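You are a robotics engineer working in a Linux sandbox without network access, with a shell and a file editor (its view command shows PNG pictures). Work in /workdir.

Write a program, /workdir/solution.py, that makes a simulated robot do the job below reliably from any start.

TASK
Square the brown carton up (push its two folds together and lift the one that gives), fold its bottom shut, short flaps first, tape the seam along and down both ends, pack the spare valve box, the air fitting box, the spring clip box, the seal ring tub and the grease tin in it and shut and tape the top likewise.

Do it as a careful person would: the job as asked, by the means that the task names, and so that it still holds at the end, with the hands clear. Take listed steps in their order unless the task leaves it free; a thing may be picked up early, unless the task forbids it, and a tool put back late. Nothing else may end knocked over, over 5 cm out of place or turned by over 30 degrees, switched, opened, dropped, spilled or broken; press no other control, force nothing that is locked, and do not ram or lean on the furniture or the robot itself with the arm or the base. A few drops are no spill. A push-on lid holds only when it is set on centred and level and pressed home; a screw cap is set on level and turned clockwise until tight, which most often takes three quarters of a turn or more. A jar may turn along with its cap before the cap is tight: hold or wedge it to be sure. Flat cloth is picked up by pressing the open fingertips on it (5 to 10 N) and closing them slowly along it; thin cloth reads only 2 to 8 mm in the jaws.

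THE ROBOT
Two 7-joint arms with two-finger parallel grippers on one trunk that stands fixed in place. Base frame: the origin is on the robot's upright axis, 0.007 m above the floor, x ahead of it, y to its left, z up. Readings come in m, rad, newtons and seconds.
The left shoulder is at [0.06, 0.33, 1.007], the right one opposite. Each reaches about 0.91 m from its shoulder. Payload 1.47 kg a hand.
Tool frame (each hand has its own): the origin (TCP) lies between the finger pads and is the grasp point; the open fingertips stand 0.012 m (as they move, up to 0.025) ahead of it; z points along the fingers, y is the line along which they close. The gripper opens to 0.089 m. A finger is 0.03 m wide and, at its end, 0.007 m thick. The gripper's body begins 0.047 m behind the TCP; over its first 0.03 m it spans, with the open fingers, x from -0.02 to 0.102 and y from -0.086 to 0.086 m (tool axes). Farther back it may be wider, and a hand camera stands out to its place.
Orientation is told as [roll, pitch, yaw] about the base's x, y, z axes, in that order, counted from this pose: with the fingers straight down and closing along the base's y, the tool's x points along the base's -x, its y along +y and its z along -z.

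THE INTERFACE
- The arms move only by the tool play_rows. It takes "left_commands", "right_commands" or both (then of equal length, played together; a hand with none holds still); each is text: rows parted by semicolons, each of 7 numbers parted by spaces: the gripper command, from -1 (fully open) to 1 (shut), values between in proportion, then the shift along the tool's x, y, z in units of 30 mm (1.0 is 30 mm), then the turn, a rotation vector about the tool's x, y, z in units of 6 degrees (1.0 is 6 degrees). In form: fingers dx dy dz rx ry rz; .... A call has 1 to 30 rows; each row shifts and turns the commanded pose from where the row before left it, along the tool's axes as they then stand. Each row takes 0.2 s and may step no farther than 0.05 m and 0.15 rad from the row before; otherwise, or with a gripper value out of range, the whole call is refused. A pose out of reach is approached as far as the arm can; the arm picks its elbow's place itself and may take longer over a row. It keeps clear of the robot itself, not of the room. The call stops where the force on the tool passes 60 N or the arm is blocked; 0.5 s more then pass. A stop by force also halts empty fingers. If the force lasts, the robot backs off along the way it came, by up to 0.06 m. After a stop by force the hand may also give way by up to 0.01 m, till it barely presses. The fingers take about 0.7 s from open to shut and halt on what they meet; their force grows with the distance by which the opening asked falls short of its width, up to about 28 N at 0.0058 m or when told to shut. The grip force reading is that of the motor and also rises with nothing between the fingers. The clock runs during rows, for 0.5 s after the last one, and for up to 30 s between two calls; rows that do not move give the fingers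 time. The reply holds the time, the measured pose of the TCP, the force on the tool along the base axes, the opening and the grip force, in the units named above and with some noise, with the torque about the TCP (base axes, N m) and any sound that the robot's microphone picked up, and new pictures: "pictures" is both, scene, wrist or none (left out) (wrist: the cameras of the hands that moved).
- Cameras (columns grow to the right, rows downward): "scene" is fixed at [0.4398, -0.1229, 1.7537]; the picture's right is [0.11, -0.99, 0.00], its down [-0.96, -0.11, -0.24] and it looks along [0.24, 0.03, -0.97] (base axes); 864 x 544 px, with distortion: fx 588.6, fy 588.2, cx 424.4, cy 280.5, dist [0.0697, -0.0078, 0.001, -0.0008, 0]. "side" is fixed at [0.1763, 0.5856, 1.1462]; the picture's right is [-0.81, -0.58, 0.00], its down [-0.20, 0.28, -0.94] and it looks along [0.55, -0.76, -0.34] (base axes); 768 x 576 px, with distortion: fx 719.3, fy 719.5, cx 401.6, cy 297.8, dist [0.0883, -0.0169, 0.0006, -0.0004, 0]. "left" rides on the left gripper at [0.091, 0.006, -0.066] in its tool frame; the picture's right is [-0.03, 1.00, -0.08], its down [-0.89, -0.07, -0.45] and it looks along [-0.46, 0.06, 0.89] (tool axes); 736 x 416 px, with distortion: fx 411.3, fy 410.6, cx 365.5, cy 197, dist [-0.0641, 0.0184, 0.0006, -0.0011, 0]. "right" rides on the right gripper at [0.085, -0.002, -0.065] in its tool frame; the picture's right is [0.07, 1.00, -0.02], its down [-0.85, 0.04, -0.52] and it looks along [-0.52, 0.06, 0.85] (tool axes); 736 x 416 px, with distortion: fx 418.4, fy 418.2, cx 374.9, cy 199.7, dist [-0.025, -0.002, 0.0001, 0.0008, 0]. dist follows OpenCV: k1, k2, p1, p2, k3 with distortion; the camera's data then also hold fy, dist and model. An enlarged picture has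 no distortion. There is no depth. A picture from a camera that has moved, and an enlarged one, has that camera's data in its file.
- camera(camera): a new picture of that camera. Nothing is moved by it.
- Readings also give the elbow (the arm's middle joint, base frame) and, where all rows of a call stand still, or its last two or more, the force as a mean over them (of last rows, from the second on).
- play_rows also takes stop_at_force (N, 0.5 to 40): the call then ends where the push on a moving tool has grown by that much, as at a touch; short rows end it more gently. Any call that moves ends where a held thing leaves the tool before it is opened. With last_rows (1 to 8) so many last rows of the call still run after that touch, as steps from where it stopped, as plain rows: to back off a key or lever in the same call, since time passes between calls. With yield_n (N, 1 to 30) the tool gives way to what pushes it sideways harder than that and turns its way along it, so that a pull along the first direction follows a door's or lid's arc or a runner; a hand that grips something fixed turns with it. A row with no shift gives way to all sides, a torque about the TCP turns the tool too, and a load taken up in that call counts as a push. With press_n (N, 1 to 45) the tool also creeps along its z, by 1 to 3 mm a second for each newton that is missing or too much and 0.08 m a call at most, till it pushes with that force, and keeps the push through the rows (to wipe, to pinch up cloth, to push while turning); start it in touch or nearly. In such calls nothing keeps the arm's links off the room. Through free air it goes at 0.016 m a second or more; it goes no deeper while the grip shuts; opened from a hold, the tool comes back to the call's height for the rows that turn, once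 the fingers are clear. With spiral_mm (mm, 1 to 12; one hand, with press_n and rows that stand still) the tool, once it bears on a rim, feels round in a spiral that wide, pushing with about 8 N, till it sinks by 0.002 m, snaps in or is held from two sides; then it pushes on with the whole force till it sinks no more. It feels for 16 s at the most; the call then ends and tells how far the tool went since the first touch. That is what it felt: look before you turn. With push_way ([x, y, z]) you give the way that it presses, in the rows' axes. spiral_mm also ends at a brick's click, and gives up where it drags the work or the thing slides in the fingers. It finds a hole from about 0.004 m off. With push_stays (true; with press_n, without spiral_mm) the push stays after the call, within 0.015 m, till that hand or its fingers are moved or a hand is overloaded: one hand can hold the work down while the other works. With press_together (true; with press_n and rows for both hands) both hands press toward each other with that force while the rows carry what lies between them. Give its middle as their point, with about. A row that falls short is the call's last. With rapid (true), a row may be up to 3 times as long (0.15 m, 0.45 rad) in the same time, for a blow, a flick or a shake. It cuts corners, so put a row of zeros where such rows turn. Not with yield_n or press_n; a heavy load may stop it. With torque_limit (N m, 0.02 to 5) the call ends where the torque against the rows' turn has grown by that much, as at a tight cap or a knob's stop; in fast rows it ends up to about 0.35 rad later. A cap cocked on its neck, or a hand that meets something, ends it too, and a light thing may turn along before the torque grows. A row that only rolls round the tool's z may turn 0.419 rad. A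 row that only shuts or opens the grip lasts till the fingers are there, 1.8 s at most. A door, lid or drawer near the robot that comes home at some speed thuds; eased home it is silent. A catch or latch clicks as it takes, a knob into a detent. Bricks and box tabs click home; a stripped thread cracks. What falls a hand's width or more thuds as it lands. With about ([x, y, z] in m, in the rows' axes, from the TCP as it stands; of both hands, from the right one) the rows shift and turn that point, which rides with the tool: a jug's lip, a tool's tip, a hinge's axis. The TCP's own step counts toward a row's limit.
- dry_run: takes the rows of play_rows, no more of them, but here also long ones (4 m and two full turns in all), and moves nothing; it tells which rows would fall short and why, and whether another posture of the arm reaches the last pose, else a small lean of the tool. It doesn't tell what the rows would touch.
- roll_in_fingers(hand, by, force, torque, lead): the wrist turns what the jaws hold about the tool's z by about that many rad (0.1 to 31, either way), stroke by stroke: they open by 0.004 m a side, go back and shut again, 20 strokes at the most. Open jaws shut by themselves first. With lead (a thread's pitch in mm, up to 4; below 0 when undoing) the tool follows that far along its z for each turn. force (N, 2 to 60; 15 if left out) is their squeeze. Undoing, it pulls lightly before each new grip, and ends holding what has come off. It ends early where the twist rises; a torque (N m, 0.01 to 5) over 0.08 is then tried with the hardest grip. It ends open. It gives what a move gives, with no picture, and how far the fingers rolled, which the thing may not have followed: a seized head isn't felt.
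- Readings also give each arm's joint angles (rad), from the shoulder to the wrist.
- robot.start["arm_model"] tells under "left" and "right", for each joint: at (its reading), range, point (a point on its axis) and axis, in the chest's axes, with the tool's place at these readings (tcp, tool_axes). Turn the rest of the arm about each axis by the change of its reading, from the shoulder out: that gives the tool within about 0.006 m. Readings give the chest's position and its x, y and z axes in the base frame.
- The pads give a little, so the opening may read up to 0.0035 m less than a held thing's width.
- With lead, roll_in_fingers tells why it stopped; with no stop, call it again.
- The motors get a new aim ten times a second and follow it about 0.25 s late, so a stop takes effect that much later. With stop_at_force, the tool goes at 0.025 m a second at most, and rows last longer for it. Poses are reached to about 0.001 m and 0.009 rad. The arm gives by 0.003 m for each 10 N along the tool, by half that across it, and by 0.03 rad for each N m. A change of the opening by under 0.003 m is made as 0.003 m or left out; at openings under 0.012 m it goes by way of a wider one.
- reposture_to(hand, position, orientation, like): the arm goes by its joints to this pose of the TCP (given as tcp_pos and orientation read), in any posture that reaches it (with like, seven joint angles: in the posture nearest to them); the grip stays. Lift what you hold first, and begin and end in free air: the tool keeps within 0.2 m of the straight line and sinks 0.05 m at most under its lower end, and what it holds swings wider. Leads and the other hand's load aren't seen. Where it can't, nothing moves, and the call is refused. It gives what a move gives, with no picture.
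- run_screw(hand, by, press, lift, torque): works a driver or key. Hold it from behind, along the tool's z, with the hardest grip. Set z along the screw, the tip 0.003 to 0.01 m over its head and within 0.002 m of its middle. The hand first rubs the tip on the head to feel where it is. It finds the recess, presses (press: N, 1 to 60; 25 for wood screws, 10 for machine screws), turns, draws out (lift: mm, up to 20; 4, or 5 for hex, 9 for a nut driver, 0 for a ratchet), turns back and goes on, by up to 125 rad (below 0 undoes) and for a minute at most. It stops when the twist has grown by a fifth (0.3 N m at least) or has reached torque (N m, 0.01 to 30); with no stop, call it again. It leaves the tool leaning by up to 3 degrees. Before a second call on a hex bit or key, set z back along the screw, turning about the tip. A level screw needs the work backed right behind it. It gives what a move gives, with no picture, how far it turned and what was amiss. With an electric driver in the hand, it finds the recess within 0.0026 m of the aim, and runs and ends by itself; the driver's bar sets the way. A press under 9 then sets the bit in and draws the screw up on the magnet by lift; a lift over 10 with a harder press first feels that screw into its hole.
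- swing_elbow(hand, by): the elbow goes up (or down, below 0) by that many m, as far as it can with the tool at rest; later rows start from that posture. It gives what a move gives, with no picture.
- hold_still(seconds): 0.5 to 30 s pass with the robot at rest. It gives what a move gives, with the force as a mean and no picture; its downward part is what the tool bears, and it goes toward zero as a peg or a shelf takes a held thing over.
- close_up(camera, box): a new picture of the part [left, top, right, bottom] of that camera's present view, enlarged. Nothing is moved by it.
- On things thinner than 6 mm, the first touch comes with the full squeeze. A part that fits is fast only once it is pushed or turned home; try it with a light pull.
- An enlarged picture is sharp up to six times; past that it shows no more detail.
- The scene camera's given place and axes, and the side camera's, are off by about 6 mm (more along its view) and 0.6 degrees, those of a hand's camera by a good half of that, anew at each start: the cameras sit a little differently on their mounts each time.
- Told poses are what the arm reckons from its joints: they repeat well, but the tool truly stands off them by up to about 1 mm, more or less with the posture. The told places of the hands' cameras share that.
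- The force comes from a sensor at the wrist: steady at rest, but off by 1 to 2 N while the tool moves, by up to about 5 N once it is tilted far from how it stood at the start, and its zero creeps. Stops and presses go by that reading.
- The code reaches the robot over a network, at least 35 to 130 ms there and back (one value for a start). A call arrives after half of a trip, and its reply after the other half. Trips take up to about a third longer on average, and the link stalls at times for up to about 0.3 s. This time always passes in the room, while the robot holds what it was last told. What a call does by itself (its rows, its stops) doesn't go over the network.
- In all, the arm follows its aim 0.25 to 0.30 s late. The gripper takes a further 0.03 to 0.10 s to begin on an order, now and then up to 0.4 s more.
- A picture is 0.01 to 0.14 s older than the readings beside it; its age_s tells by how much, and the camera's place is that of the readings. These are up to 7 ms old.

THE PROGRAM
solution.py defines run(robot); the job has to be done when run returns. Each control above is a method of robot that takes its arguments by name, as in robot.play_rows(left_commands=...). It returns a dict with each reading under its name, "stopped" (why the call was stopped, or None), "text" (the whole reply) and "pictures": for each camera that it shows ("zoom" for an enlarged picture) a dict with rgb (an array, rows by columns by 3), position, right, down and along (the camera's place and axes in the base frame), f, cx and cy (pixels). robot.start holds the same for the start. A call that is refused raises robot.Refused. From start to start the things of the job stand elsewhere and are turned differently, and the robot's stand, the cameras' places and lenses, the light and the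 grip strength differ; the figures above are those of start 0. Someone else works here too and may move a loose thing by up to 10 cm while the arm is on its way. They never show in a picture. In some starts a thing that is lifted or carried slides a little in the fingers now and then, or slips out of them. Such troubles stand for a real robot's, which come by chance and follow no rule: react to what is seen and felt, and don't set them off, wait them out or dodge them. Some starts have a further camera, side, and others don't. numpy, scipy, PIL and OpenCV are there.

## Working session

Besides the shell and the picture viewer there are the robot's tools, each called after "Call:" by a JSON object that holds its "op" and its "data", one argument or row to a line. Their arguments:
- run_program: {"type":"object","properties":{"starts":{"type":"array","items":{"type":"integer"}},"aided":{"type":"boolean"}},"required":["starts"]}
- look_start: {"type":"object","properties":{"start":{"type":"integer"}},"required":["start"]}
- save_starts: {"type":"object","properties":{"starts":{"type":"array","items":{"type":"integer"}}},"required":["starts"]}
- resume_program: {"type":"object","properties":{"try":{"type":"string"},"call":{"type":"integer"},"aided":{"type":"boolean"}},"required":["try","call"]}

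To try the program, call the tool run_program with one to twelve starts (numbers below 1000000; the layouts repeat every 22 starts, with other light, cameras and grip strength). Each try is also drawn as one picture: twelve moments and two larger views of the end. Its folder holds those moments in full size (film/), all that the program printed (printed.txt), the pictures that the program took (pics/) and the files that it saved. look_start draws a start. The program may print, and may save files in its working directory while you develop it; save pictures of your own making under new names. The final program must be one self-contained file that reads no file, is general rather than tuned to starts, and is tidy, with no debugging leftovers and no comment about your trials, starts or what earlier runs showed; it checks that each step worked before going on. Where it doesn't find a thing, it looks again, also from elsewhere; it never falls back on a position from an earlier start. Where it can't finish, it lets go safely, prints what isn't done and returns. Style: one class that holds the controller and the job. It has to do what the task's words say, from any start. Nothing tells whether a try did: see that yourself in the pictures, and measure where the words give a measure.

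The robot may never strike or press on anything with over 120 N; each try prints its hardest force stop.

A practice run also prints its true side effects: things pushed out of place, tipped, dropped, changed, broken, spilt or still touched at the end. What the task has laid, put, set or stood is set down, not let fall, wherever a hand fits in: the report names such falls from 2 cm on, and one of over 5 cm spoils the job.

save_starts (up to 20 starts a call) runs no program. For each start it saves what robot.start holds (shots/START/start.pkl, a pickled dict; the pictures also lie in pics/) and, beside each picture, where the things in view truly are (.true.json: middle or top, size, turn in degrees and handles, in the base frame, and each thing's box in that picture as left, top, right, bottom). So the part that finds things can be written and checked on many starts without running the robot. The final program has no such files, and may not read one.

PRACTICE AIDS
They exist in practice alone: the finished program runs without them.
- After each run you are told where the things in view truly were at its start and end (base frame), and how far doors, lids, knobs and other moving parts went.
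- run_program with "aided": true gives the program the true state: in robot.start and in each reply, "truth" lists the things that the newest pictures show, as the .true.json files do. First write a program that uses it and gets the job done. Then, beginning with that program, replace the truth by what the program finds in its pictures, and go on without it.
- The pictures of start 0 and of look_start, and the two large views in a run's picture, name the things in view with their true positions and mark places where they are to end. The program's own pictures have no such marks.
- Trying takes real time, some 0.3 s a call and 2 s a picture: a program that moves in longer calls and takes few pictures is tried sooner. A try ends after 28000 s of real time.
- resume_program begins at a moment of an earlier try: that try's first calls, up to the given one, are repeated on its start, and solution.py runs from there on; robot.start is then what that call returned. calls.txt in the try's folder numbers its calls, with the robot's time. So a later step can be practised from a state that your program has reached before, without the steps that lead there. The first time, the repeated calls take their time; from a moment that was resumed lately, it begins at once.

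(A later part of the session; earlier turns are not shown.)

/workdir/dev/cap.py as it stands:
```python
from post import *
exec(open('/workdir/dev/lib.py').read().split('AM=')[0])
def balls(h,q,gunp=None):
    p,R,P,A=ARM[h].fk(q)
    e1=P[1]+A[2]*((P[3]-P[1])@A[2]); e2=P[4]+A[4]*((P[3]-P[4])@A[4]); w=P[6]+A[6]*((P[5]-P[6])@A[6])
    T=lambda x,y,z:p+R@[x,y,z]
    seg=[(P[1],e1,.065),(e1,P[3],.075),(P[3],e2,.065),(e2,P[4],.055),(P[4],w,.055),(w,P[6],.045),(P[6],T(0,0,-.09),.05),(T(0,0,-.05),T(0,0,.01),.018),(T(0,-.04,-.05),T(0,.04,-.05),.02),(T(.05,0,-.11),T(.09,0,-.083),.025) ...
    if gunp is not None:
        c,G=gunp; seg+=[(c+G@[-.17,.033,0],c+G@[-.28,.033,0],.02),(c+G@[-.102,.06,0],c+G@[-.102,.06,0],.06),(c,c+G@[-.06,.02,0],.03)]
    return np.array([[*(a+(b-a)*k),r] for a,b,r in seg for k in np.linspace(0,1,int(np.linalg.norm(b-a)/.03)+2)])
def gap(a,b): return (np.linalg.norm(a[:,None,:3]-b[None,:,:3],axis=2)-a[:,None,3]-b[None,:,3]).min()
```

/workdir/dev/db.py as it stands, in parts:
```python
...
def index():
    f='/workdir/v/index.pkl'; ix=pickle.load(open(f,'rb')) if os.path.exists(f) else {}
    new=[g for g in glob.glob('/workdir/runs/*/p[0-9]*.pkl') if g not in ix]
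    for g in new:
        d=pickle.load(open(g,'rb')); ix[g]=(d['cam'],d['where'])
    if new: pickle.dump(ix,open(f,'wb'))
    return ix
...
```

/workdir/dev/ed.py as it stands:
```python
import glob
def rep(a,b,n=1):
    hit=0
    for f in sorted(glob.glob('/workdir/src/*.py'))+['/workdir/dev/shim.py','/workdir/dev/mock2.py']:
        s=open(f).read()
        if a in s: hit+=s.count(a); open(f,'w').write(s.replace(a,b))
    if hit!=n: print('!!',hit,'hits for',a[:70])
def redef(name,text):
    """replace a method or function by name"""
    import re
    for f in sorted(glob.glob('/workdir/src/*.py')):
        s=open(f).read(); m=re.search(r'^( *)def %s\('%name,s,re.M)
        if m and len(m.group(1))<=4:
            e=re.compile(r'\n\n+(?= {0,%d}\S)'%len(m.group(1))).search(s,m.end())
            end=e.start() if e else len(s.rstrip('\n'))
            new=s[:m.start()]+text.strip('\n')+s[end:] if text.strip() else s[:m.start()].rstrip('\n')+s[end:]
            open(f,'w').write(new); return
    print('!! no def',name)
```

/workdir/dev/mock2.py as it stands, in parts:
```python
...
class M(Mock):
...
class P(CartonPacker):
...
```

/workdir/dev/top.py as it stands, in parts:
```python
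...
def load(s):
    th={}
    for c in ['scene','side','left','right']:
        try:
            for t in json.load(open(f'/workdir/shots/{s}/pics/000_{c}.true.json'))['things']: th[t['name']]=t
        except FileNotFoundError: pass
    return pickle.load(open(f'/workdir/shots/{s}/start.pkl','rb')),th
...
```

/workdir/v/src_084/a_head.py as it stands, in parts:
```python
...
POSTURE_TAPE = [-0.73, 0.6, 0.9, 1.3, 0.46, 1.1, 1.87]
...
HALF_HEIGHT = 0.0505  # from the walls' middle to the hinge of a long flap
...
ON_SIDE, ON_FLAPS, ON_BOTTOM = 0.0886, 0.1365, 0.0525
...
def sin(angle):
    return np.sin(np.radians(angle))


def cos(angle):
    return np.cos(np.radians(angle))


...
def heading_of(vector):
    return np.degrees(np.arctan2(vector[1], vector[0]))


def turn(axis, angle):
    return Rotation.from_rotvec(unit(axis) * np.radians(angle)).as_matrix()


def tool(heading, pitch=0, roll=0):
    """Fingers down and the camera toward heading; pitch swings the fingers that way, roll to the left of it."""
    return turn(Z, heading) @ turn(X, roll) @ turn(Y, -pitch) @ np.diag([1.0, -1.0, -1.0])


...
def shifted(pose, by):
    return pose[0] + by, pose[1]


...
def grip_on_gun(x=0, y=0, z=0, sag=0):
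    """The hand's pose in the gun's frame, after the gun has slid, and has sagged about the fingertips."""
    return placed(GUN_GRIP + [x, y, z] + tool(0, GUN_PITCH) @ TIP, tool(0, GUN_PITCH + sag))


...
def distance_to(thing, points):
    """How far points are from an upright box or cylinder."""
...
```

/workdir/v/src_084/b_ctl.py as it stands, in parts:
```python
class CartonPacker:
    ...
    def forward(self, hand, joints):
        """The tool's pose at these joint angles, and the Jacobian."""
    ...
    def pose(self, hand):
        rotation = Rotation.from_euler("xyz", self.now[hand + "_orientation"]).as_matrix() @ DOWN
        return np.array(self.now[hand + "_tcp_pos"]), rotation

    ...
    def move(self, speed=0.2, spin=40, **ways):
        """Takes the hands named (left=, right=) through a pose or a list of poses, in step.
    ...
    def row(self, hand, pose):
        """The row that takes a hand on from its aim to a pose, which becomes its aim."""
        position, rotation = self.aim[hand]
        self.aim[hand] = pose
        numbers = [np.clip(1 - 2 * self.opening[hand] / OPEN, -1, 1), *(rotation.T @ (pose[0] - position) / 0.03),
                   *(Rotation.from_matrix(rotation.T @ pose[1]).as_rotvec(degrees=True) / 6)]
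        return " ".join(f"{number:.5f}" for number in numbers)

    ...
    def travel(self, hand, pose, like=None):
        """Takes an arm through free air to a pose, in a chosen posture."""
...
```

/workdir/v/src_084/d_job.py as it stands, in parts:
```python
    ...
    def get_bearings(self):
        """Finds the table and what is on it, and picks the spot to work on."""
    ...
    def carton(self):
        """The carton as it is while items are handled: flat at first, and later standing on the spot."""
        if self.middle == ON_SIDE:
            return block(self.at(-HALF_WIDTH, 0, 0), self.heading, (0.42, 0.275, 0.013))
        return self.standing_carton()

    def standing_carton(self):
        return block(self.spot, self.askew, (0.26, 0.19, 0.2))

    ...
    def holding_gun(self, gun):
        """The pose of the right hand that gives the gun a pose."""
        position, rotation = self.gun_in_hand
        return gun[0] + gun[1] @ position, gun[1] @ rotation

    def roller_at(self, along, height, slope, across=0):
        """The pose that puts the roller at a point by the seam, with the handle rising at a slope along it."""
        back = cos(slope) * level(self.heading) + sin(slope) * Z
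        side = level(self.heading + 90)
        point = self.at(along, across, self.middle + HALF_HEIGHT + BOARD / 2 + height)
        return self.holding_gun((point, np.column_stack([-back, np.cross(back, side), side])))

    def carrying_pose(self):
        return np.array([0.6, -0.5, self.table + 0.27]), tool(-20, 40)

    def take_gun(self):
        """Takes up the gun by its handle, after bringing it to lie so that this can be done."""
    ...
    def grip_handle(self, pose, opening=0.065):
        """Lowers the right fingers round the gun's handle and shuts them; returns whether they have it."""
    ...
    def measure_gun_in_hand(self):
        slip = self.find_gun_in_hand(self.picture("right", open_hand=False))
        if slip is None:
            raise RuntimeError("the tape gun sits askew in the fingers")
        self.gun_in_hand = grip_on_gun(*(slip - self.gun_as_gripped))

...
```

```bash
cd /workdir && dev/tr.sh 431 438 084_start329; dev/tr.sh 440 448 084_start331;  dev/tr.sh 464 469 084_start331; python3 dev/pp.py 084_start331 3 560 448 449 456 460 469 470; sed -n '/def grip_on_gun/,/^def [a-z_]*(/p' src/a_head.py;  sed -n '/---- taping/,/def tidy_gun/p' src/d_job.py
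```

```text
431 839 look_closely_at_gun:946 right
432 841 grip_handle:1608 l p[560 -47 893] F[-3.7 2.0 20.1] o0.0/23 r p[700 -508 841] F[-0.6 -0.4 -0.4] o64.8/0 
433 844 grip_handle:1609 l p[560 -47 893] F[-3.6 1.9 20.2] o0.0/23 r p[700 -508 796] F[-0.6 -0.4 -0.5] o64.8/0 
434 845 fingers:537 l p[560 -47 893] F[-3.6 1.9 20.2] o0.0/23 r p[700 -509 797] F[0.2 -0.7 1.2] o22.0/28 
435 845 take_gun:1583<tape_seam:1805 right
436 848 take_gun:1586<tape_seam:1805 l p[560 -47 893] F[-4.1 2.2 20.5] o0.0/23 r p[700 -509 857] F[-0.5 -0.5 -4.4] o22.0/28 
437 851 take_gun:1587<tape_seam:1805 r p[600 -500 1037] F[-0.5 -0.4 -0.4] o0.0/22 heard: thud | stopped in row 6 (right hand): the held thing left the tool
438 851  scene
440 802 look_closely_at_gun:946 right
441 804 grip_handle:1608 l p[596 -8 895] F[-5.6 2.5 18.3] o0.0/17 r p[781 -579 843] F[0.4 -0.2 -3.1] o64.9/0 
442 806 grip_handle:1609 l p[596 -8 895] F[-5.6 2.4 18.2] o0.0/17 r p[781 -579 799] F[0.3 0.0 -3.0] o64.9/0 
443 808 fingers:537 l p[596 -8 895] F[-6.0 2.6 18.4] o0.0/17 r p[780 -580 799] F[-0.3 -1.1 -2.5] o22.1/22 
444 808 take_gun:1583<tape_seam:1805 right
445 810 take_gun:1586<tape_seam:1805 l p[596 -8 895] F[-6.3 2.8 18.8] o0.0/17 r p[780 -579 859] F[0.3 0.1 -7.0] o22.1/22 
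446 813 take_gun:1587<tape_seam:1805 l p[596 -8 895] F[-5.4 2.3 18.2] o0.0/17 r p[601 -500 1039] F[0.1 0.1 -6.2] o22.1/21 
447 816 T r p[721 -263 1076] F[1.0 0.3 -3.3] o0.0/17 stopped (right hand): the held thing left the tool
448 816  scene
464 836 look_for_gun:933 scene
465 838 fingers:537 r p[520 -470 1270] F[0.1 0.0 -2.8] o20.0/0 
466 841 T r p[904 -212 945] F[0.2 -0.3 -3.0] o20.0/0 
467 842 drag:588 r p[904 -210 915] F[0.1 -0.4 -3.1] o20.0/0 
468 844 drag:589 r p[905 -210 896] F[1.2 -0.3 -3.0] o20.0/0  TOUCH
469 844  scene
def grip_on_gun(x=0, y=0, z=0, sag=0):
    """The hand's pose in the gun's frame, after the gun has slid, and has sagged about the fingertips."""
    return placed(GUN_GRIP + [x, y, z] + tool(0, GUN_PITCH) @ TIP, tool(0, GUN_PITCH + sag))


def viewing(point, heading, slant, distance):
    # ---------------------------------------------------------------------------------------------------- taping

    def holding_gun(self, gun):
        """The pose of the right hand that gives the gun a pose."""
        position, rotation = self.gun_in_hand
        return gun[0] + gun[1] @ position, gun[1] @ rotation

    def roller_at(self, along, height, slope, across=0):
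        """The pose that puts the roller at a point by the seam, with the handle rising at a slope along it."""
        back = cos(slope) * level(self.heading) + sin(slope) * Z
        side = level(self.heading + 90)
        point = self.at(along, across, self.middle + HALF_HEIGHT + BOARD / 2 + height)
        return self.holding_gun((point, np.column_stack([-back, np.cross(back, side), side])))

    def carrying_pose(self):
        return np.array([0.6, -0.5, self.table + 0.27]), tool(-20, 40)

    def take_gun(self):
        """Takes up the gun by its handle, after bringing it to lie so that this can be done."""
        self.gun_in_hand = grip_on_gun()
        for _ in range(10):
            self.look_for_gun()
            remedy = self.remedy_for_gun()
            if remedy:
                remedy()
                if self.seam_held:
                    self.hold_seam()
                    self.look_at_seam()
            elif self.look_closely_at_gun():
                grip = self.holding_gun(self.gun)
                if self.grip_handle(grip):
                    self.gun_as_gripped = self.find_gun_in_hand(self.picture("right", open_hand=False))
                    if self.gun_as_gripped is not None:
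                        self.holding["right"], self.handle_width = True, self.now["right_opening"]
                        self.shift("right", 0.06 * Z, speed=0.05)
                        self.move(right=[shifted(grip, 0.12 * Z - 0.05 * X), self.carrying_pose()])
                        return
                self.leave_handle()
        raise RuntimeError("the tape gun could not be taken up")

    def remedy_for_gun(self):
        """What has to be done next so that the gun can be taken up as it lies, or None."""
        origin, axes = self.gun
        end, hub_up = origin + axes @ GUN_END, axes[2, 2]
        if hub_up < -0.5 and self.inside_table(end) < -0.03 and abs(heading_of(axes[:, 0]) + 8) < 15:
            return self.roll_gun_over
        if (hub_up < 0.5 or axes[:, 0] @ level(self.bearing("right", origin + axes @ GUN_GRIP)) < -0.25
                or np.any(distance_to(self.standing_carton(), [origin, end]) < (0.07, 0.13))):
            return self.fetch_gun
        if not self.within_reach("right", shifted(self.holding_gun(self.gun), 0.05 * Z)):
            return self.pull_gun
        return None

    def grip_handle(self, pose, opening=0.065):
        """Lowers the right fingers round the gun's handle and shuts them; returns whether they have it."""
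        self.opening["right"] = opening
        self.move(right=shifted(pose, 0.045 * Z), speed=0.1)
        self.move(right=pose, stop_at_force=4)
        if np.linalg.norm(self.pose("right")[0] - pose[0]) > 0.005:
            return False
        self.fingers("right", 0)
        return self.has_hold("right")

    def leave_handle(self):
        self.holding["right"] = False
        self.fingers("right", 0.075)
        self.shift("right", 0.05 * Z, 0.08 * Z - 0.04 * X)

    def measure_gun_in_hand(self):
        slip = self.find_gun_in_hand(self.picture("right", open_hand=False))
        if slip is None:
            raise RuntimeError("the tape gun sits askew in the fingers")
        self.gun_in_hand = grip_on_gun(*(slip - self.gun_as_gripped))

    def pull_gun(self):
        """Slides the gun nearer: by its handle if it lies crosswise, which turns it too, or else by its roll."""
        origin, axes = self.gun
        outward = level(self.bearing("right", origin + axes @ GUN_HUB))
        crosswise = outward @ axes[:, 1]
        if abs(crosswise) > 0.5:
            top, to_edge = [-0.215, GUN_GRIP[1], 0.012], 0.014
            way = -0.06 * unit(outward + np.sign(crosswise) * axes[:, 1])
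        else:
            top, to_edge, way = GUN_HUB, ROLL_RADIUS, -0.07 * outward
        self.drag("right", self.hooking("right", origin + axes @ top, to_edge, way), way)

    def drag_gun(self):
        """Slides a fallen gun by its roll toward the free part of the table, if the fingers get at that."""
        origin, axes = self.gun
        top = origin + axes @ (GUN_HUB * [1, 1, axes[2, 2]])
        doubt = 0.027 * (abs(axes[2, 2]) < 0.5)  # the place of a gun that stands on edge is known only roughly
        way = (0.1 + 2 * doubt) * unit((self.brink - 0.1 * Y - top) * [1, 1, 0])
        try:
            pose = self.hooking("right", top, ROLL_RADIUS + doubt, way, self.standing_carton())
        except RuntimeError:
            self.swing_gun()
        else:
            self.drag("right", pose, way)

    def swing_gun(self):
        """Swings a fallen gun's handle sideways, toward the free part of the table."""
        origin, axes = self.gun
        point, side = origin + axes @ GUN_HANDLE, np.cross(Z, axes[:, 0])
        way = 0.1 * np.sign(side @ (self.brink - point)) * side + 0.03 * axes[:, 0]
        self.drag("right", self.hooking("right", point, 0.027, way, self.standing_carton()), way)

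    def fetch_gun(self):
        """Brings a fallen gun to the table's edge, and its handle toward the robot as far as one grip allows."""
        (origin, axes), carton = self.gun, self.standing_carton()
        point, middle, heading = origin + axes @ GUN_HANDLE, origin + axes @ GUN_MIDDLE, heading_of(axes[:, 0])
        way, bearing = (self.brink - middle) * [1, 1, 0], self.bearing("right", point)
        aside = wrap(2 * (heading - bearing)) / 2
        for pitch in (0, 10, 20, 30, GUN_PITCH):
            grip = point, tool(bearing + aside, pitch)
            room = distance_to(carton, hand_points(grip, OPEN)).min()
            if room > 0.01 and self.within_reach("right", shifted(grip, 0.1 * Z)):
                break
        else:
            self.drag_gun()
            return
        twist = np.clip(aside + wrap(heading_of(self.edges[0][0]) - 8 - heading), pitch - 130, 130 - pitch) - aside
        turns = [turn(Z, angle) for angle in np.linspace(0, twist, 6)]
        if abs(axes[2, 2]) < 0.5:  # it stands on edge, and is tilted till it comes to lie
            way += 0.05 * X
            tilt = np.sign(level(heading + 90) @ level(bearing))
            turns = [turn(level(heading), tilt * angle) for angle in (0, 25, 50)]
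        poses = [grip, shifted(grip, way * [0.3, 0.5, 0])]
        poses += [(middle + way + rotation @ (point - middle), rotation @ grip[1]) for rotation in turns]
        self.travel("right", shifted(grip, 0.1 * Z))
        gripped = self.grip_handle(grip, OPEN)
        if gripped:
            self.move(right=[shifted(pose, 0.012 * Z) for pose in poses] + poses[-1:], speed=0.1)
        self.leave_handle()
        if not gripped:
            self.swing_gun()

    def roll_gun_over(self):
        """Rolls over a gun that lies hub down at the table's edge, with the hand in line with its handle."""
        def on_end(lift, roll, pitch=90):
            origin, axes = self.gun
            return origin + axes @ GUN_END + lift * Z, tool(heading_of(axes[:, 0]), pitch) @ turn(Z, -roll)

        self.travel("right", on_end(0.08, 35, 80), POSTURE_ROLL)
        if self.grip_handle(on_end(0, 8)):
            self.move(right=[on_end(0.027 * sin(roll) ** 0.5, roll) for roll in range(20, 181, 20)])
        self.fingers("right", 0.05)
        self.move(right=[shifted(self.aim["right"], 0.045 * Z), on_end(0.12, 90, 60)], speed=0.1)

    def place_for_gun(self):
        """The pose in which the gun was found, or the nearest to it that the arm reaches."""
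        home, axes = self.gun_home
        middle = home + axes @ GUN_MIDDLE
        nearer = -level(self.bearing("right", middle))
        choices = itertools.product(np.arange(0, 0.2, 0.01), range(-60, 61, 6))
        for distance, twist in sorted(choices, key=lambda choice: (choice[0] / 0.04) ** 4 + (choice[1] / 25) ** 4):
            rotation = turn(Z, twist) @ axes
            place = middle + distance * nearer - rotation @ GUN_MIDDLE, rotation
            if self.within_reach("right", shifted(self.holding_gun(place), 0.05 * Z)):
                return place
        raise RuntimeError("the tape gun's place is out of reach")

    def put_gun_back(self):
        pose = self.holding_gun(self.place_for_gun())
        self.travel("right", self.carrying_pose())
        self.move(right=[shifted(pose, 0.12 * Z - 0.05 * X), shifted(pose, 0.035 * Z)], speed=0.15)
        self.move(right=shifted(pose, 0.001 * Z), stop_at_force=10)
        self.leave_handle()

    def roll_on_wall(self, end, slope, *heights):
        """Presses the roller on the near (1) or far (-1) wall at height after height; returns the along aimed at."""
        along = end * (HALF_LENGTH + BOARD + ROLLER + 0.012)
        self.move(right=self.roller_at(along, heights[0], slope), speed=0.1)
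        self.gun_weight, opening, push = self.force("right"), self.now["right_opening"], 0
        for height in heights:
            for _ in range(8):
                along -= end * np.clip((6.5 - push) * (1 / STIFFNESS + GUN_GIVE * sin(slope) ** 2), -0.004, 0.012)
                self.roll((along, height, slope))
                push = end * (self.force("right") - self.gun_weight) @ level(self.heading)
                pried = self.now["right_opening"] > opening + 0.0009  # a weak grip passes on no more
                if push > (4.3 if pried else 5.7):
                    break
            else:
                raise RuntimeError("the roller did not bear on the carton's end")
        return along

    def roll_on_seam(self, height, *stops):
        """Rolls from stop to stop, each an along and a slope, and keeps up the push; returns the height aimed at."""
        for along, slope in stops:
            for _ in range(3):
                self.roll((along, height, slope))
                push = np.linalg.norm(self.force("right") - self.gun_weight)
                height += np.clip((push - 8) * (1 / STIFFNESS + GUN_GIVE * cos(slope) ** 2), -0.005, 0.004)
                if push > 5.5:
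                    break
            else:
                raise RuntimeError("the roller did not bear on the seam")
        return height

    def roll(self, *way):
        self.move(right=[self.roller_at(*point) for point in way], speed=0.04, spin=20)

    def lay_strip(self):
        """Lays one strip up the far end, along the seam and down the near end, and cuts it."""
        end = HALF_LENGTH + BOARD
        self.travel("right", self.roller_at(-0.16, 0.02, 81, -0.14), POSTURE_TAPE)
        self.measure_gun_in_hand()
        way_in = [self.roller_at(-0.165, -0.052, 81, across) for across in (-0.1, 0)]
        if self.overreach("right", way_in[-1]) > STRETCH / 2:
            self.askew, self.seam_held = self.heading - 10, False
            raise RuntimeError("the carton has to be turned to bring its far end within reach")
        self.hold_seam()
        self.move(right=way_in, speed=0.15)
        if self.now["right_opening"] < self.handle_width - 0.0002:
            raise RuntimeError("the tape gun's handle has slid to the fingertips")
        self.sounds = []
        far = self.roll_on_wall(-1, 81, -0.052)
        self.roll((far, -0.008, 76), (-end - 0.008, 0.003, 74), (-end - 0.004, ROLLER, 73), (-end + 0.006, ROLLER, 73))
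        height = self.roll_on_seam(0.007, (-end + 0.014, 73), (-0.075, 73), (-0.025, 73))
        if "rip" not in self.sounds:
            raise RuntimeError("the tape was not heard to unroll")

        # Tape and roller hold the flaps now; the left hand makes way, and then steadies the carton from the side.
        # It leans far out, which keeps its forearm clear of the gun's handle.
        pin = placed(self.at(0.02, 0.048, self.middle + HALF_HEIGHT), tool(86, -54))
        lifted = shifted(self.aim["left"], 0.06 * Z + 0.01 * level(self.heading))
        self.seam_held = False
        self.move(left=[lifted, shifted(lifted, 0.12 * level(self.heading - 90)), shifted(pin, 0.05 * Z + 0.16 * Y)])
        self.roll_on_seam(height, (0.02, 66), (0.07, 58), (end - 0.008, 42))
        self.move(left=shifted(pin, 0.025 * Z))
        self.move(left=shifted(pin, -0.012 * Z), speed=0.04)
        self.roll((end, ROLLER, 40), (end + 0.02, ROLLER, 40))
        near = self.roll_on_wall(1, 39, -0.012, -0.033, -0.053)

        # Raising the handle brings the blade to the wall.
        self.sounds = []
        for slope in (44, 48, 51, 54):
            self.roll((near + 0.003, -0.053, slope))
            if "snap" in self.sounds:
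                break
        self.move(right=self.roller_at(0.165, -0.05, 45), speed=0.13)
        self.move(left=[shifted(pin, 0.025 * Z), shifted(pin, 0.09 * Z + 0.16 * Y)])
        self.move(right=[self.roller_at(0.165, 0.04, 50), self.roller_at(0.12, 0.1, 50, -0.03)], speed=0.13)

    def tape_seam(self):
        """Tapes the seam; once more if the tape is not seen all along."""
        strips = 0
        while self.seam_held or not self.tape_is_laid():
            if strips == 2:
                raise RuntimeError("the tape does not lie all along the seam and down both ends")
            if not self.seam_held:
                self.turn_shut(self.askew)
                self.shut_long_flaps()
            self.look_at_seam()
            self.take_gun()
            self.lay_strip()
            self.put_gun_back()
            strips += 1

    def tidy_gun(self):
```

View /workdir/v/a.png

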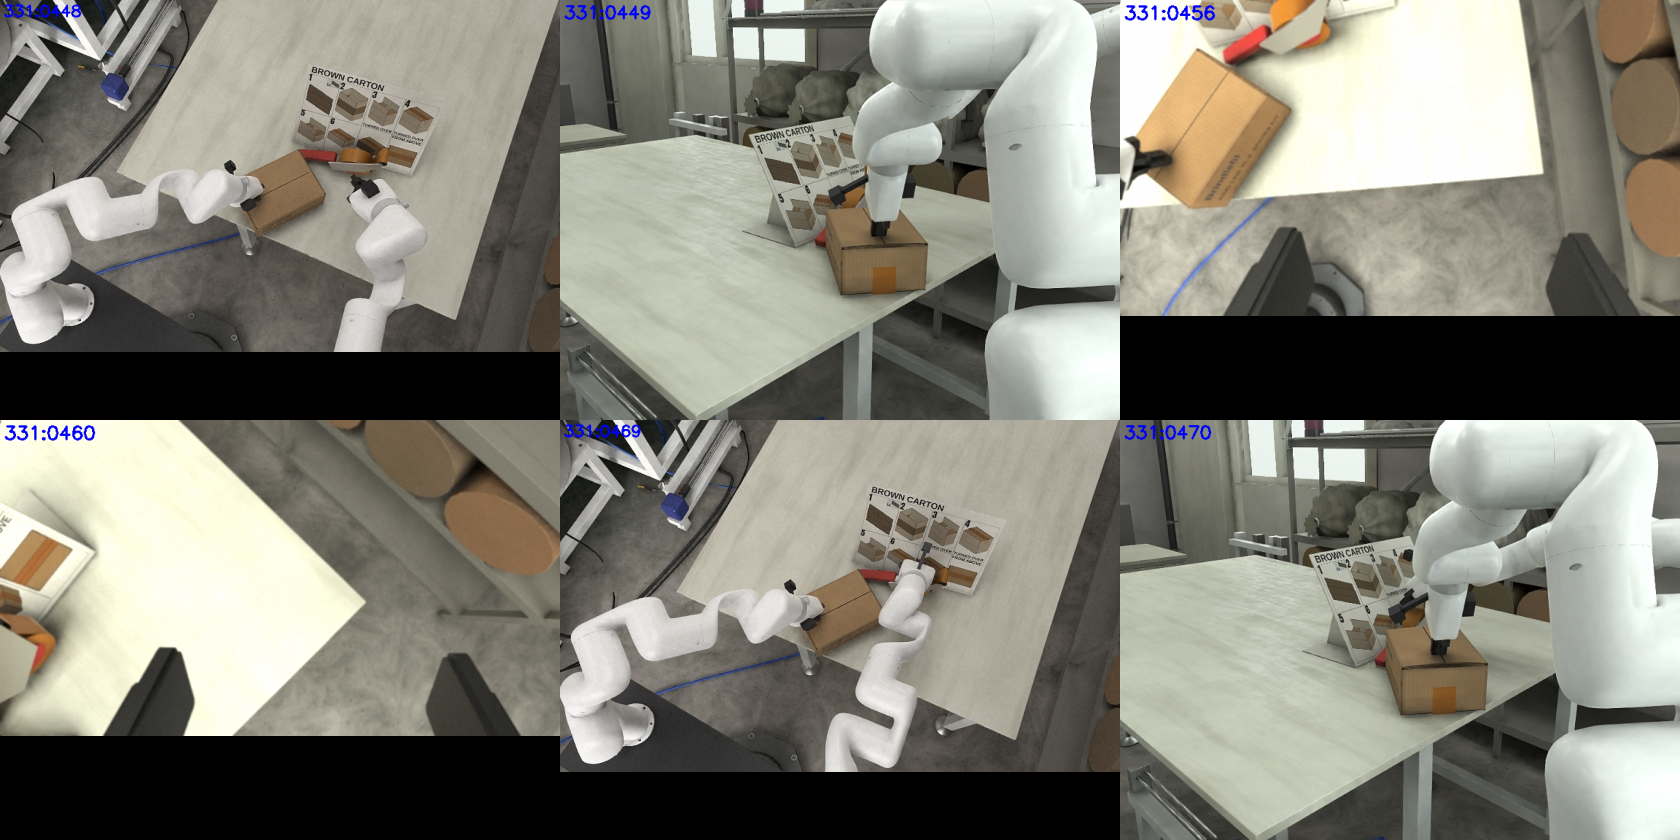

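```bash
cd /workdir; n=0; for r in 049 050 051 052 053 060 062 063 066 067 068 069 070 071 072 073 075 076 077 078 082 083 084; do for d in runs/${r}_*; do [ -f $d/log.txt ] || continue; n=$((n+1)); if grep -q "right hand held" $d/log.txt; then echo "${d##*/} $(grep 'right hand held' $d/log.txt | sed 's/.*out //; s/<tape_seam.*//' | tr '\n' ' ') $(grep -c Stopped $d/log.txt)"; fi; done; done; echo $n; cat dev/g3.py; grep -E "^(445|446|447) " runs/084_start331/trace.txt | cut -c1-260; grep -n "lay_strip:1756" runs/084_start33[01]/trace.txt | cut -c1-260; cat dev/mall.sh
```

```text
049_start114 travel:484<lay_strip:1389  1
052_start139 travel:487<lay_strip:1441  1
052_start151 travel:487<lay_strip:1441  0
060_start162 travel:503<lay_strip:1557  0
063_start170 travel:521<lay_strip:1606  0
063_start178 travel:521<put_gun_back:1565  0
063_start179 roll:1601<roll_on_wall:1578<lay_strip:1611  1
066_start179 travel:538<lay_strip:1673  0
066_start187 put_gun_back:1633  0
066_start189 travel:538<lay_strip:1673 travel:538<lay_strip:1673 travel:538<lay_strip:1673  0
066_start190 put_gun_back:1633  0
067_start200 take_gun:1537 travel:538<lay_strip:1691  0
067_start205 travel:538<lay_strip:1691 put_gun_back:1651  0
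073_start217 travel:539<lay_strip:1715  0
073_start218 travel:539<lay_strip:1715  0
077_start237 take_gun:1571 travel:544<lay_strip:1726  0
077_start243 travel:544<lay_strip:1726  0
078_start247 travel:544<lay_strip:1726  0
082_start309 take_gun:1580  0
083_start314 travel:549<lay_strip:1754  0
084_start321 travel:549<lay_strip:1756  0
084_start324 take_gun:1587  0
084_start329 take_gun:1587  1
084_start331 travel:549<lay_strip:1756  1
188


_lay=Dev.lay_strip
def lay(s):
    s.drops=getattr(s,'drops',0)+1
    if s.drops>4: return _lay(s)
    rg=np.random.default_rng(int(s.table*1e6)+s.drops)
    qa=np.array(s.now['right_joint angles']); qb=s.inverse('right',s.roller_at(-0.16, 0.02, 81, -0.14), POSTURE_TAPE)
    t=rg.uniform(.66,.82); q=qa+t*(qb-qa); s.travel('right',s.forward('right',q)[0],q); s.log('DROP',round(t,2))
    s.holding['right']=False; s.fingers('right',.06); s.call('hold_still',seconds=1); s.robot.camera(camera='scene'); s.let_go('right')
    s.look_at_seam(); s.take_gun(); s.lay_strip()
Dev.lay_strip=lay
_rg=Dev.roll_gun_over
def rg(s): s.log('ROLL'); _rg(s)
Dev.roll_gun_over=rg
_pg=Dev.pull_gun
def pg(s,**k): s.log('PULL'); _pg(s,**k)
Dev.pull_gun=pg
_fg=Dev.fetch_gun
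def fg(s): s.log('FETCH'); _fg(s)
Dev.fetch_gun=fg
445 810 take_gun:1586<tape_seam:1805 l p[596 -8 895] F[-6.3 2.8 18.8] o0.0/17 q[0.6 0.4 0.0 1.9 -0.0 0.5 1.6] r p[780 -579 859] F[0.3 0.1 -7.0] o22.1/22 q[-0.6 0.9 0.3 1.3 0.5 0.5 -1.1] 
446 813 take_gun:1587<tape_seam:1805 l p[596 -8 895] F[-5.4 2.3 18.2] o0.0/17 q[0.6 0.4 0.0 1.9 -0.0 0.5 1.6] r p[601 -500 1039] F[0.1 0.1 -6.2] o22.1/21 q[-0.5 -0.1 0.2 2.3 -0.0 0.3 0.1] 
447 816 travel:549<lay_strip:1756<tape_seam:1806 r p[721 -263 1076] F[1.0 0.3 -3.3] o0.0/17 q[-0.8 0.4 0.9 1.7 0.5 0.7 1.7] stopped (right hand): the held thing left the tool; the commanded pose is now the measured one
runs/084_start330/trace.txt:200:200 379 travel:549<lay_strip:1756<tape_seam:1806 l p[556 -62 964] F[-1.9 2.3 18.4] o0.0/23 q[0.6 0.3 0.1 1.8 -0.1 0.7 1.8] r p[704 -304 1154] F[0.5 0.8 -3.7] o22.1/28 q[-0.9 0.4 0.9 1.5 0.6 1.0 1.6] 
runs/084_start330/trace.txt:421:421 811 travel:549<lay_strip:1756<tape_seam:1806 l p[548 -56 881] F[-4.6 3.6 18.6] o0.0/22 q[0.5 0.4 0.2 1.9 -0.3 0.5 1.9] r p[686 -301 1070] F[0.6 0.7 -3.8] o22.1/28 q[-1.0 0.3 1.0 1.8 0.8 0.8 1.4] 
runs/084_start331/trace.txt:206:206 378 travel:549<lay_strip:1756<tape_seam:1806 l p[599 -12 979] F[-2.8 2.2 17.5] o0.0/18 q[0.5 0.3 0.1 1.7 -0.0 0.7 1.6] r p[729 -263 1169] F[-0.2 0.4 -7.0] o22.1/22 q[-0.8 0.4 0.9 1.5 0.5 0.9 1.8] 
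runs/084_start331/trace.txt:447:447 816 travel:549<lay_strip:1756<tape_seam:1806 r p[721 -263 1076] F[1.0 0.3 -3.3] o0.0/17 q[-0.8 0.4 0.9 1.7 0.5 0.7 1.7] stopped (right hand): the held thing left the tool; the commanded pose is now the measured one
#!/bin/bash
# mall.sh nsteps [from to]
cd /workdir; export OMP_NUM_THREADS=1; a=${2:-0}; b=${3:-21}; (python3 dev/mock2.py $1 $(seq $a 2 $b) > /tmp/m1 2>&1 & python3 dev/mock2.py $1 $(seq $((a+1)) 2 $b) > /tmp/m2 2>&1; wait); cat /tmp/m1 /tmp/m2 | cut -c1-190
```

```bash
cd /workdir && cat dev/mock2.py | cut -c1-240; grep -h "take_gun:1586" runs/084*/trace.txt | sed 's/.* r p/p/; s/F\[[^]]*\]//' | awk 'NR%2' | cut -c1-100
```

```text
"""kinematic dry run of the whole job on saved layouts: mock2.py starts..."""
import sys,time,glob,os,traceback; sys.path.insert(0,'/workdir/dev')
from mock import Mock,load,np
from cap import balls,gap
exec(''.join(open(f).read() for f in sorted(glob.glob('/workdir/src/[a-d]_*.py'))))
# front edge x at y=0, slope deg, left edge y at x=.6
E={0:(.495,2,.47),1:(.52,5,.47),2:(.485,-4,.40),3:(.49,0,.42),4:(.495,0,.44),5:(.545,-2,.42),6:(.485,3,.45),7:(.48,5,.36),8:(.475,3,.5),9:(.51,-4,.38),10:(.50,7,.45),11:(.495,-5,.30),12:(.48,5,.46),13:(.485,-6,.35),14:(.465,-6,.37),15:(.51,
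class M(Mock):
    worst=(9,); marg=(9,)
    def check(s):
        w='<'.join('%s:%d'%(f.name,f.lineno) for f in traceback.extract_stack()[::-1] if f.name not in('check','play_rows','reposture_to','call','move','shift','move_pairs','reposture','travel'))[:50]
        s.worst=min(s.worst,(round(gap(balls('left',s.q['left']),balls('right',s.q['right'])),3),w)); s.marg=min(s.marg,*[(round(s.A[h].margin(s.q[h]),2),h,w) for h in s.q])
    def play_rows(s,**k):
        r=super().play_rows(**k); s.check()
        if 'reach' in r['text']: print('   ',r['text'])
        return r
    def reposture_to(s,**k): r=super().reposture_to(**k); s.t+=3; s.check(); return r
class P(CartonPacker):
    def picture(s,c,**k): return None
    def calibrate(s,h):
        if h=='left': s.survey(None)
    def find_edges(s,p): x,a,y=np.add(E[N%22],np.random.default_rng(N).normal(0,1,3)*[.008,1,.012]*(N>21)); s.edges=[(level(a),x*cos(a)),(level(a-90),level(a-90)@[.6,y,0])]
    def survey(s,p):
        s.table=TH['grease tin']['foot_top_z'][0]
        for n in ITEMS: t=TH[n]; s.items[n]=dict(foot=np.array([*t['centre'][:2],s.table]),heading=t['yaw'],size=tuple(t['size']),round=ITEMS[n]['round'])
        t=TH['brown carton']; s.foot=np.array([*t['centre'][:2],s.table]); s.heading=t['yaw']+180; s.angle=2
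        rg=np.random.default_rng(N)
        for _ in range(99*(N>21)):
            n=rg.choice(list(ITEMS)); it=dict(s.items[n],foot=s.items[n]['foot']+rg.uniform(.05,.1)*level(rg.uniform(0,360))); o=outline_of(it)
            if s.inside_table(o).min()>.01 and min(distance_to(t,o).min() for t in s.others(n))>.012: s.items[n]=it; break
        x,y,a={1:(.87,-.55,20),8:(.78,-.53,60),11:(.69,-.72,60),17:(.86,-.5,70),15:(.83,-.53,-20),13:(.7,-.71,-30),2:(.72,-.66,-35),10:(.86,-.5,25)}.get(N%22,(.78,-.57,-20))
        G=turn(Z,a); s.gun=s.gun_home=np.array([x,y,s.table+.054])-G@GUN_HUB,G
    def find_item(s,p,n): return dict(s.items[n],size=np.array(s.items[n]['size']))
    def find_sleeve(s,*p): return s.angle
    def find_carton(s,*a,**k): return 0
    def find_gun(s,p,**k): return s.gun
    def find_gun_in_hand(s,p): return np.array([0,0,0,7.*s.holding['right']])
    def shows_tape(s,*a): return True
    def has_hold(s,h): return True
    def nudge_sleeve(s): super().nudge_sleeve(); s.foot=s.foot+.04*level(s.heading); print('nudge',end=' ')
    def put_gun_back(s): super().put_gun_back(); s.gun=s.place_for_gun()
    def open_sleeve(s):
        a=s.plan_clasp(); super().open_sleeve(); print('clasp',a,end=' ')
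        if a==(0,0): s.angle=29
    def set_creases(s): super().set_creases(); s.angle=85
    def pull(s,n,pt): print('pull',n.split()[1],round(np.linalg.norm(pt-s.items[n]['foot']),2),end=' '); super().pull(n,pt); s.items[n]['foot']=pt
    def park(s,n,p,pi): s.parks+=1; super().park(n,p,pi)
    def pull_gun(s): print('pullgun',end=' '); super().pull_gun(); G=turn(Z,-25)@s.gun[1]; s.gun=s.gun[0]+(s.gun[1]-G)@[-.08,.05,0],G
    def shift(s,h,*a,**k):
        if 'stop_at_force' in k: super().shift(h,a[0]*.45); return True
        return super().shift(h,*a,**k)
    def roll_on_wall(s,end,sl,*H): s.move(right=[s.roller_at(end*.126,h,sl) for h in H]); return end*.126
    def force(s,h): s.k+=1; return level(s.heading)*s.k*(3 if h=='left' else -3)
    def hold_seam(s): s.seam_held=True
    def roll_on_seam(s,h,*st):
        for a,sl in st: s.roll((a,h,sl))
        return h
    def grip(s,i): s.holding['left']=True
    def roll(s,*w): super().roll(*w); s.sounds=['snap','rip']; return 9
for N in map(int,sys.argv[2:]):
    m=M(N%22); TH=load(N%22)[1]; s=P(m); s.k=0; s.parks=0; t0=time.time()
    try:
        for name,step,_ in s.steps()[:int(sys.argv[1])]: step()
        for h in HANDS: s.let_go(h)
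        print(N,'ok',end=' ')
    except RuntimeError as e: print(N,'FAIL',name,e,['%s:%d'%(f.name,f.lineno) for f in traceback.extract_tb(e.__traceback__)][1:5],end=' ')
    print('t %.0f cpu %.0f parks'%(m.t,time.time()-t0),s.parks,*m.worst[:2 if m.worst[0]<.005 else 1],*m.marg[:3 if m.marg[0]<.12 else 1])
p[603 -679 852]  o22.0/28 q[-0.7 0.5 0.1 2.1 0.1 -0.1 -0.2] 
p[610 -682 852]  o22.0/28 q[-0.7 0.5 0.1 2.0 0.1 -0.0 -0.2] 
p[594 -642 850]  o22.0/28 q[-0.1 0.5 -0.5 2.2 -0.5 -0.1 0.7] 
p[725 -511 855]  o21.9/28 q[-0.1 0.6 -0.2 1.9 -0.1 0.0 0.3] 
p[588 -654 859]  o22.0/28 q[-0.9 0.5 0.2 1.8 0.8 0.8 -1.8] 
p[653 -646 858]  o22.0/28 q[-0.9 0.6 0.3 1.7 0.7 0.6 -1.5] 
p[742 -528 842]  o22.0/28 q[-0.6 0.7 0.4 1.6 0.6 0.4 -1.2] 
p[665 -592 858]  o22.1/28 q[-0.1 0.5 -0.3 2.0 -0.3 -0.0 0.6] 
p[728 -602 853]  o22.1/20 q[-0.7 0.8 0.3 1.5 0.6 0.6 -1.4] 
p[736 -574 842]  o22.0/28 q[-0.6 0.7 0.3 1.7 0.3 0.1 -0.6] 
p[700 -509 857]  o22.0/28 q[-0.5 0.5 0.3 2.0 0.3 0.0 -0.5] 
p[696 -542 844]  o22.1/28 q[-0.2 0.6 -0.1 2.0 -0.0 -0.1 0.1] 
p[780 -579 859]  o22.1/22 q[-0.6 0.9 0.3 1.3 0.5 0.5 -1.1] 
p[626 -627 855]  o22.1/28 q[-0.2 0.5 -0.3 2.1 -0.2 -0.1 0.4] 
```

```bash
cd /workdir && python3 - <<'E'
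import sys; sys.path.insert(0,'dev')
from ed import *
rep('''                        self.move(right=[shifted(grip, 0.12 * Z - 0.05 * X), self.carrying_pose()])
''','')
rep('''                grip = self.holding_gun(self.gun)
                if self.grip_handle(grip):''','''                if self.grip_handle(self.holding_gun(self.gun)):''')
redef('carrying_pose','')
rep('self.travel("right", self.carrying_pose())','self.travel("right", (np.array([0.6, -0.5, self.table + 0.27]), tool(-20, 40)))')
rep('''    def lay_strip(self):
''','''    def raise_gun(self):
        """Turns the held gun upright, with its roller low over the free table, and takes it beside the carton."""
        low = 0.05 - self.middle - HALF_HEIGHT
        tipped = np.array([self.spot[0] + 0.08, -0.52, self.table + 0.06]), turn(Z, -10) @ turn(Y, 30)
        self.move(right=[self.holding_gun(tipped), self.roller_at(-0.19, low, 81, -0.26)])
        self.travel("right", self.roller_at(-0.16, -0.04, 81, -0.16), POSTURE_TAPE)
        self.measure_gun_in_hand()

    def lay_strip(self):
''')
rep('''        self.travel("right", self.roller_at(-0.16, 0.02, 81, -0.14), POSTURE_TAPE)
        self.measure_gun_in_hand()
''','')
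rep('''            self.take_gun()
            self.lay_strip()
''','''            self.take_gun()
            self.raise_gun()
            self.lay_strip()
''')
s=open('dev/mock2.py').read()
s=s[:s.index('for N in map')]+'''
GP=np.array([(x,y,z) for z in (-.03,.03) for x,y in [(.012,0),(0,-.012),(-.012,.03),(-.17,-.012)]+[(-.105+.053*np.cos(a),.06+.053*np.sin(a)) for a in np.arange(0,6.3,.5)]]+[(-.295,.033,0)])
for N in range(22):
  for mid in (ON_FLAPS,ON_BOTTOM):
    m=M(N%22); TH=load(N%22)[1]; s=P(m); s.k=0; s.parks=0
    s.get_bearings(); s.foot,s.heading,s.middle=s.spot,s.askew,mid
    if N==3: s.gun=np.array([.68,-.36,s.table+.029]),turn(Z,58)
    if N==4: s.gun=np.array([.6,-.7,s.table+.029]),turn(Z,-100)
    s.take_gun(); low=[]; row=s.row
    def gz(pose):
        p,R=grip_on_gun(sag=8); G=pose[1]@R.T; P_=pose[0]+(GP-p)@G.T; return P_[:,2].min()-s.table, distance_to(s.standing_carton(),P_).min(), P_[:,0].max()-s.spot[0]
    def r2(h,pose): low.append(gz(pose)); return row(h,pose)
    s.row=r2; tr=s.travel; Q=[]
    def t2(*a): Q.append(np.array(s.now['right_joint angles'])); tr(*a); Q.append(np.array(s.now['right_joint angles']))
    s.travel=t2; t0=m.t
    try: s.raise_gun()
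    except RuntimeError as e: print(N,e); continue
    l2=[gz(s.forward('right',Q[0]+t*(Q[1]-Q[0]))[0]) for t in np.linspace(0,1,20)]
    print(N,'h%d'%heading_of(s.gun[1][:,0]),'t%.1f'%(m.t-t0),np.round(np.min(low,0)[:2],3),round(np.max(low,0)[2],2),np.round(np.min(l2,0)[:2],3),np.round(Q[0],1),np.round(Q[1]-Q[0],1))
'''
open('dev/mock4.py','w').write(s)
E
python3 dev/mock4.py 2>&1 | awk 'NR%4<2 || NR<11' | cut -c1-160
```

```text
0 h-19 t7.5 [0.001 0.121] 0.22 [0.035 0.023] [-0.4  0.3  0.1  1.8  1.1  1.   1.1] [-0.6  0.   1.  -0.1 -0.4 -0.2  0.4]
0 h-19 t7.5 [0.001 0.121] 0.22 [0.009 0.016] [-0.4  0.3  0.1  1.8  1.1  1.   1.1] [-0.6  0.2  1.   0.1 -0.4 -0.4  0.3]
1 h19 t7.9 [0.002 0.121] 0.32 [0.035 0.017] [-0.2  0.3 -0.1  1.8  1.1  1.   1.1] [-0.7  0.1  1.1 -0.1 -0.5 -0.2  0.5]
1 h19 t7.9 [0.002 0.121] 0.32 [-0.002  0.02 ] [-0.2  0.3 -0.1  1.8  1.1  1.   1.1] [-0.7  0.2  1.1  0.  -0.5 -0.4  0.4]
2 h-35 t7.7 [0.001 0.121] 0.16 [0.037 0.021] [-0.6  0.3  0.2  1.8  1.   1.1  1.1] [-0.6  0.   0.9 -0.1 -0.3 -0.2  0.4]
2 h-35 t7.7 [0.001 0.121] 0.16 [0.02  0.019] [-0.6  0.3  0.2  1.8  1.   1.1  1.1] [-0.5  0.1  0.9  0.1 -0.3 -0.4  0.3]
3 h58 t8.5 [0.001 0.121] 0.14 [0.036 0.015] [-0.4  0.3  0.1  1.8  1.   1.1  1.1] [-0.6  0.   1.  -0.1 -0.3 -0.2  0.4]
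3 h58 t8.5 [0.001 0.121] 0.14 [0.015 0.023] [-0.4  0.3  0.1  1.8  1.   1.1  1.1] [-0.6  0.1  1.   0.1 -0.3 -0.4  0.3]
4 h-100 t8.9 [0.001 0.121] 0.14 [0.036 0.022] [-0.5  0.3  0.2  1.8  1.   1.   1.1] [-0.5  0.   0.9 -0.1 -0.3 -0.2  0.4]
4 h-100 t8.9 [0.001 0.121] 0.14 [0.015 0.019] [-0.5  0.3  0.2  1.8  1.   1.   1.1] [-0.5  0.1  0.9  0.1 -0.3 -0.4  0.3]
5 h-19 t7.5 [0.002 0.121] 0.18 [0.005 0.019] [-0.4  0.3  0.1  1.9  1.1  0.9  1.1] [-0.5  0.2  0.9  0.  -0.4 -0.4  0.4]
6 h-19 t7.5 [0.001 0.121] 0.23 [0.034 0.023] [-0.4  0.3  0.1  1.8  1.   1.1  1.1] [-0.6  0.   1.  -0.1 -0.3 -0.2  0.4]
7 h-19 t7.5 [0.001 0.121] 0.23 [0.011 0.023] [-0.4  0.3  0.   1.8  1.   1.1  1.1] [-0.6  0.1  1.   0.1 -0.3 -0.4  0.3]
pullgun 8 h34 t7.9 [0.001 0.121] 0.28 [0.034 0.027] [-0.3  0.3 -0.1  1.8  1.1  1.1  1.1] [-0.8  0.   1.1 -0.1 -0.3 -0.2  0.4]
9 h-19 t7.5 [0.001 0.121] 0.21 [0.011 0.017] [-0.4  0.3  0.1  1.8  1.   1.   1.1] [-0.6  0.1  1.   0.1 -0.4 -0.4  0.3]
10 h25 t7.9 [0.001 0.121] 0.32 [0.03  0.019] [-0.2  0.3 -0.1  1.8  1.1  1.1  1.1] [-0.8  0.   1.1 -0.1 -0.5 -0.3  0.5]
pullgun 11 h34 t8.3 [0.001 0.121] 0.19 [0.009 0.02 ] [-0.4  0.3 -0.   1.8  1.1  1.1  1.1] [-0.7  0.1  1.   0.1 -0.3 -0.4  0.3]
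12 h-19 t7.5 [0.001 0.121] 0.23 [0.037 0.019] [-0.4  0.3  0.   1.8  1.   1.1  1.1] [-0.7  0.   1.  -0.1 -0.3 -0.2  0.4]
13 h-29 t7.9 [0.001 0.121] 0.16 [0.015 0.017] [-0.5  0.3  0.1  1.8  1.   1.1  1.1] [-0.6  0.1  1.   0.1 -0.3 -0.4  0.3]
14 h-19 t7.5 [0.001 0.121] 0.23 [0.034 0.016] [-0.5  0.3  0.   1.8  1.   1.1  1. ] [-0.7  0.   1.  -0.1 -0.3 -0.2  0.4]
15 h-19 t7.5 [0.001 0.121] 0.24 [0.011 0.017] [-0.4  0.3  0.1  1.8  1.   1.   1.1] [-0.5  0.2  0.9  0.  -0.4 -0.4  0.4]
16 h-19 t7.5 [0.001 0.121] 0.22 [0.034 0.02 ] [-0.4  0.3  0.   1.8  1.   1.1  1.1] [-0.6  0.   1.  -0.1 -0.3 -0.2  0.4]
pullgun pullgun 17 h20 t7.7 [0.002 0.121] 0.29 [-0.008  0.019] [-0.2  0.3 -0.1  1.8  1.2  1.   1.1] [-0.8  0.2  1.1  0.  -0.5 -0.4  0.4]
18 h-19 t7.5 [0.001 0.121] 0.23 [0.035 0.021] [-0.5  0.3  0.   1.8  1.   1.1  1.1] [-0.7  0.   1.  -0.1 -0.3 -0.2  0.4]
19 h-19 t7.5 [0.002 0.121] 0.19 [0.007 0.022] [-0.4  0.3  0.1  1.8  1.1  1.   1.1] [-0.6  0.2  0.9  0.  -0.4 -0.4  0.4]
20 h-19 t7.5 [0.001 0.121] 0.22 [0.038 0.025] [-0.4  0.3  0.1  1.8  1.1  1.   1.1] [-0.6  0.   1.  -0.1 -0.4 -0.2  0.4]
21 h-19 t7.5 [0.001 0.121] 0.23 [0.012 0.016] [-0.5  0.3  0.   1.8  1.   1.1  1.1] [-0.6  0.1  1.   0.1 -0.3 -0.4  0.3]
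```

```bash
cd /workdir && python3 - <<'E'
import sys; sys.path.insert(0,'dev')
from ed import *
redef('raise_gun','''
    def raise_gun(self):
        """Turns the held gun upright, with its roller low over the free table, and takes it beside the carton."""
        tipped = [(np.array([self.spot[0] + 0.08, y, self.table + 0.075]), turn(Z, twist) @ turn(Y, slope))
                  for y, twist, slope in ((-0.53, -10, 25), (-0.52, -30, 55), (-0.49, -70, 80))]
        upright = self.roller_at(-0.21, 0.06 - self.middle - HALF_HEIGHT, 81, -0.26)
        self.move(right=[*map(self.holding_gun, tipped), upright], spin=42)
        self.travel("right", self.roller_at(-0.17, -0.02, 81, -0.18), POSTURE_TAPE)
        self.measure_gun_in_hand()
''')
rep(", upright], spin=42)",", upright])")
E
python3 dev/mock4.py 2>&1 | sed 's/pullgun //g' | awk 'NR<11 || $1==17 || $1==10' | cut -c1-160
```

```text
    right hand out of reach row 10 err 0.002 q [-0.29  1.06  0.2   0.35  0.01  2.07  0.47]
0 a pose was out of reach
    right hand out of reach row 10 err 0.002 q [-0.29  1.06  0.2   0.35  0.01  2.07  0.47]
0 a pose was out of reach
    right hand out of reach row 11 err 0.006 q [-0.24  0.95  0.08  0.51  0.03  1.96  0.35]
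1 a pose was out of reach
    right hand out of reach row 11 err 0.006 q [-0.24  0.95  0.08  0.51  0.03  1.96  0.35]
1 a pose was out of reach
    right hand out of reach row 12 err 0.015 q [-0.34  1.1   0.34  0.25 -0.03  2.15  0.62]
2 a pose was out of reach
10 a pose was out of reach
10 a pose was out of reach
17 a pose was out of reach
17 a pose was out of reach
```

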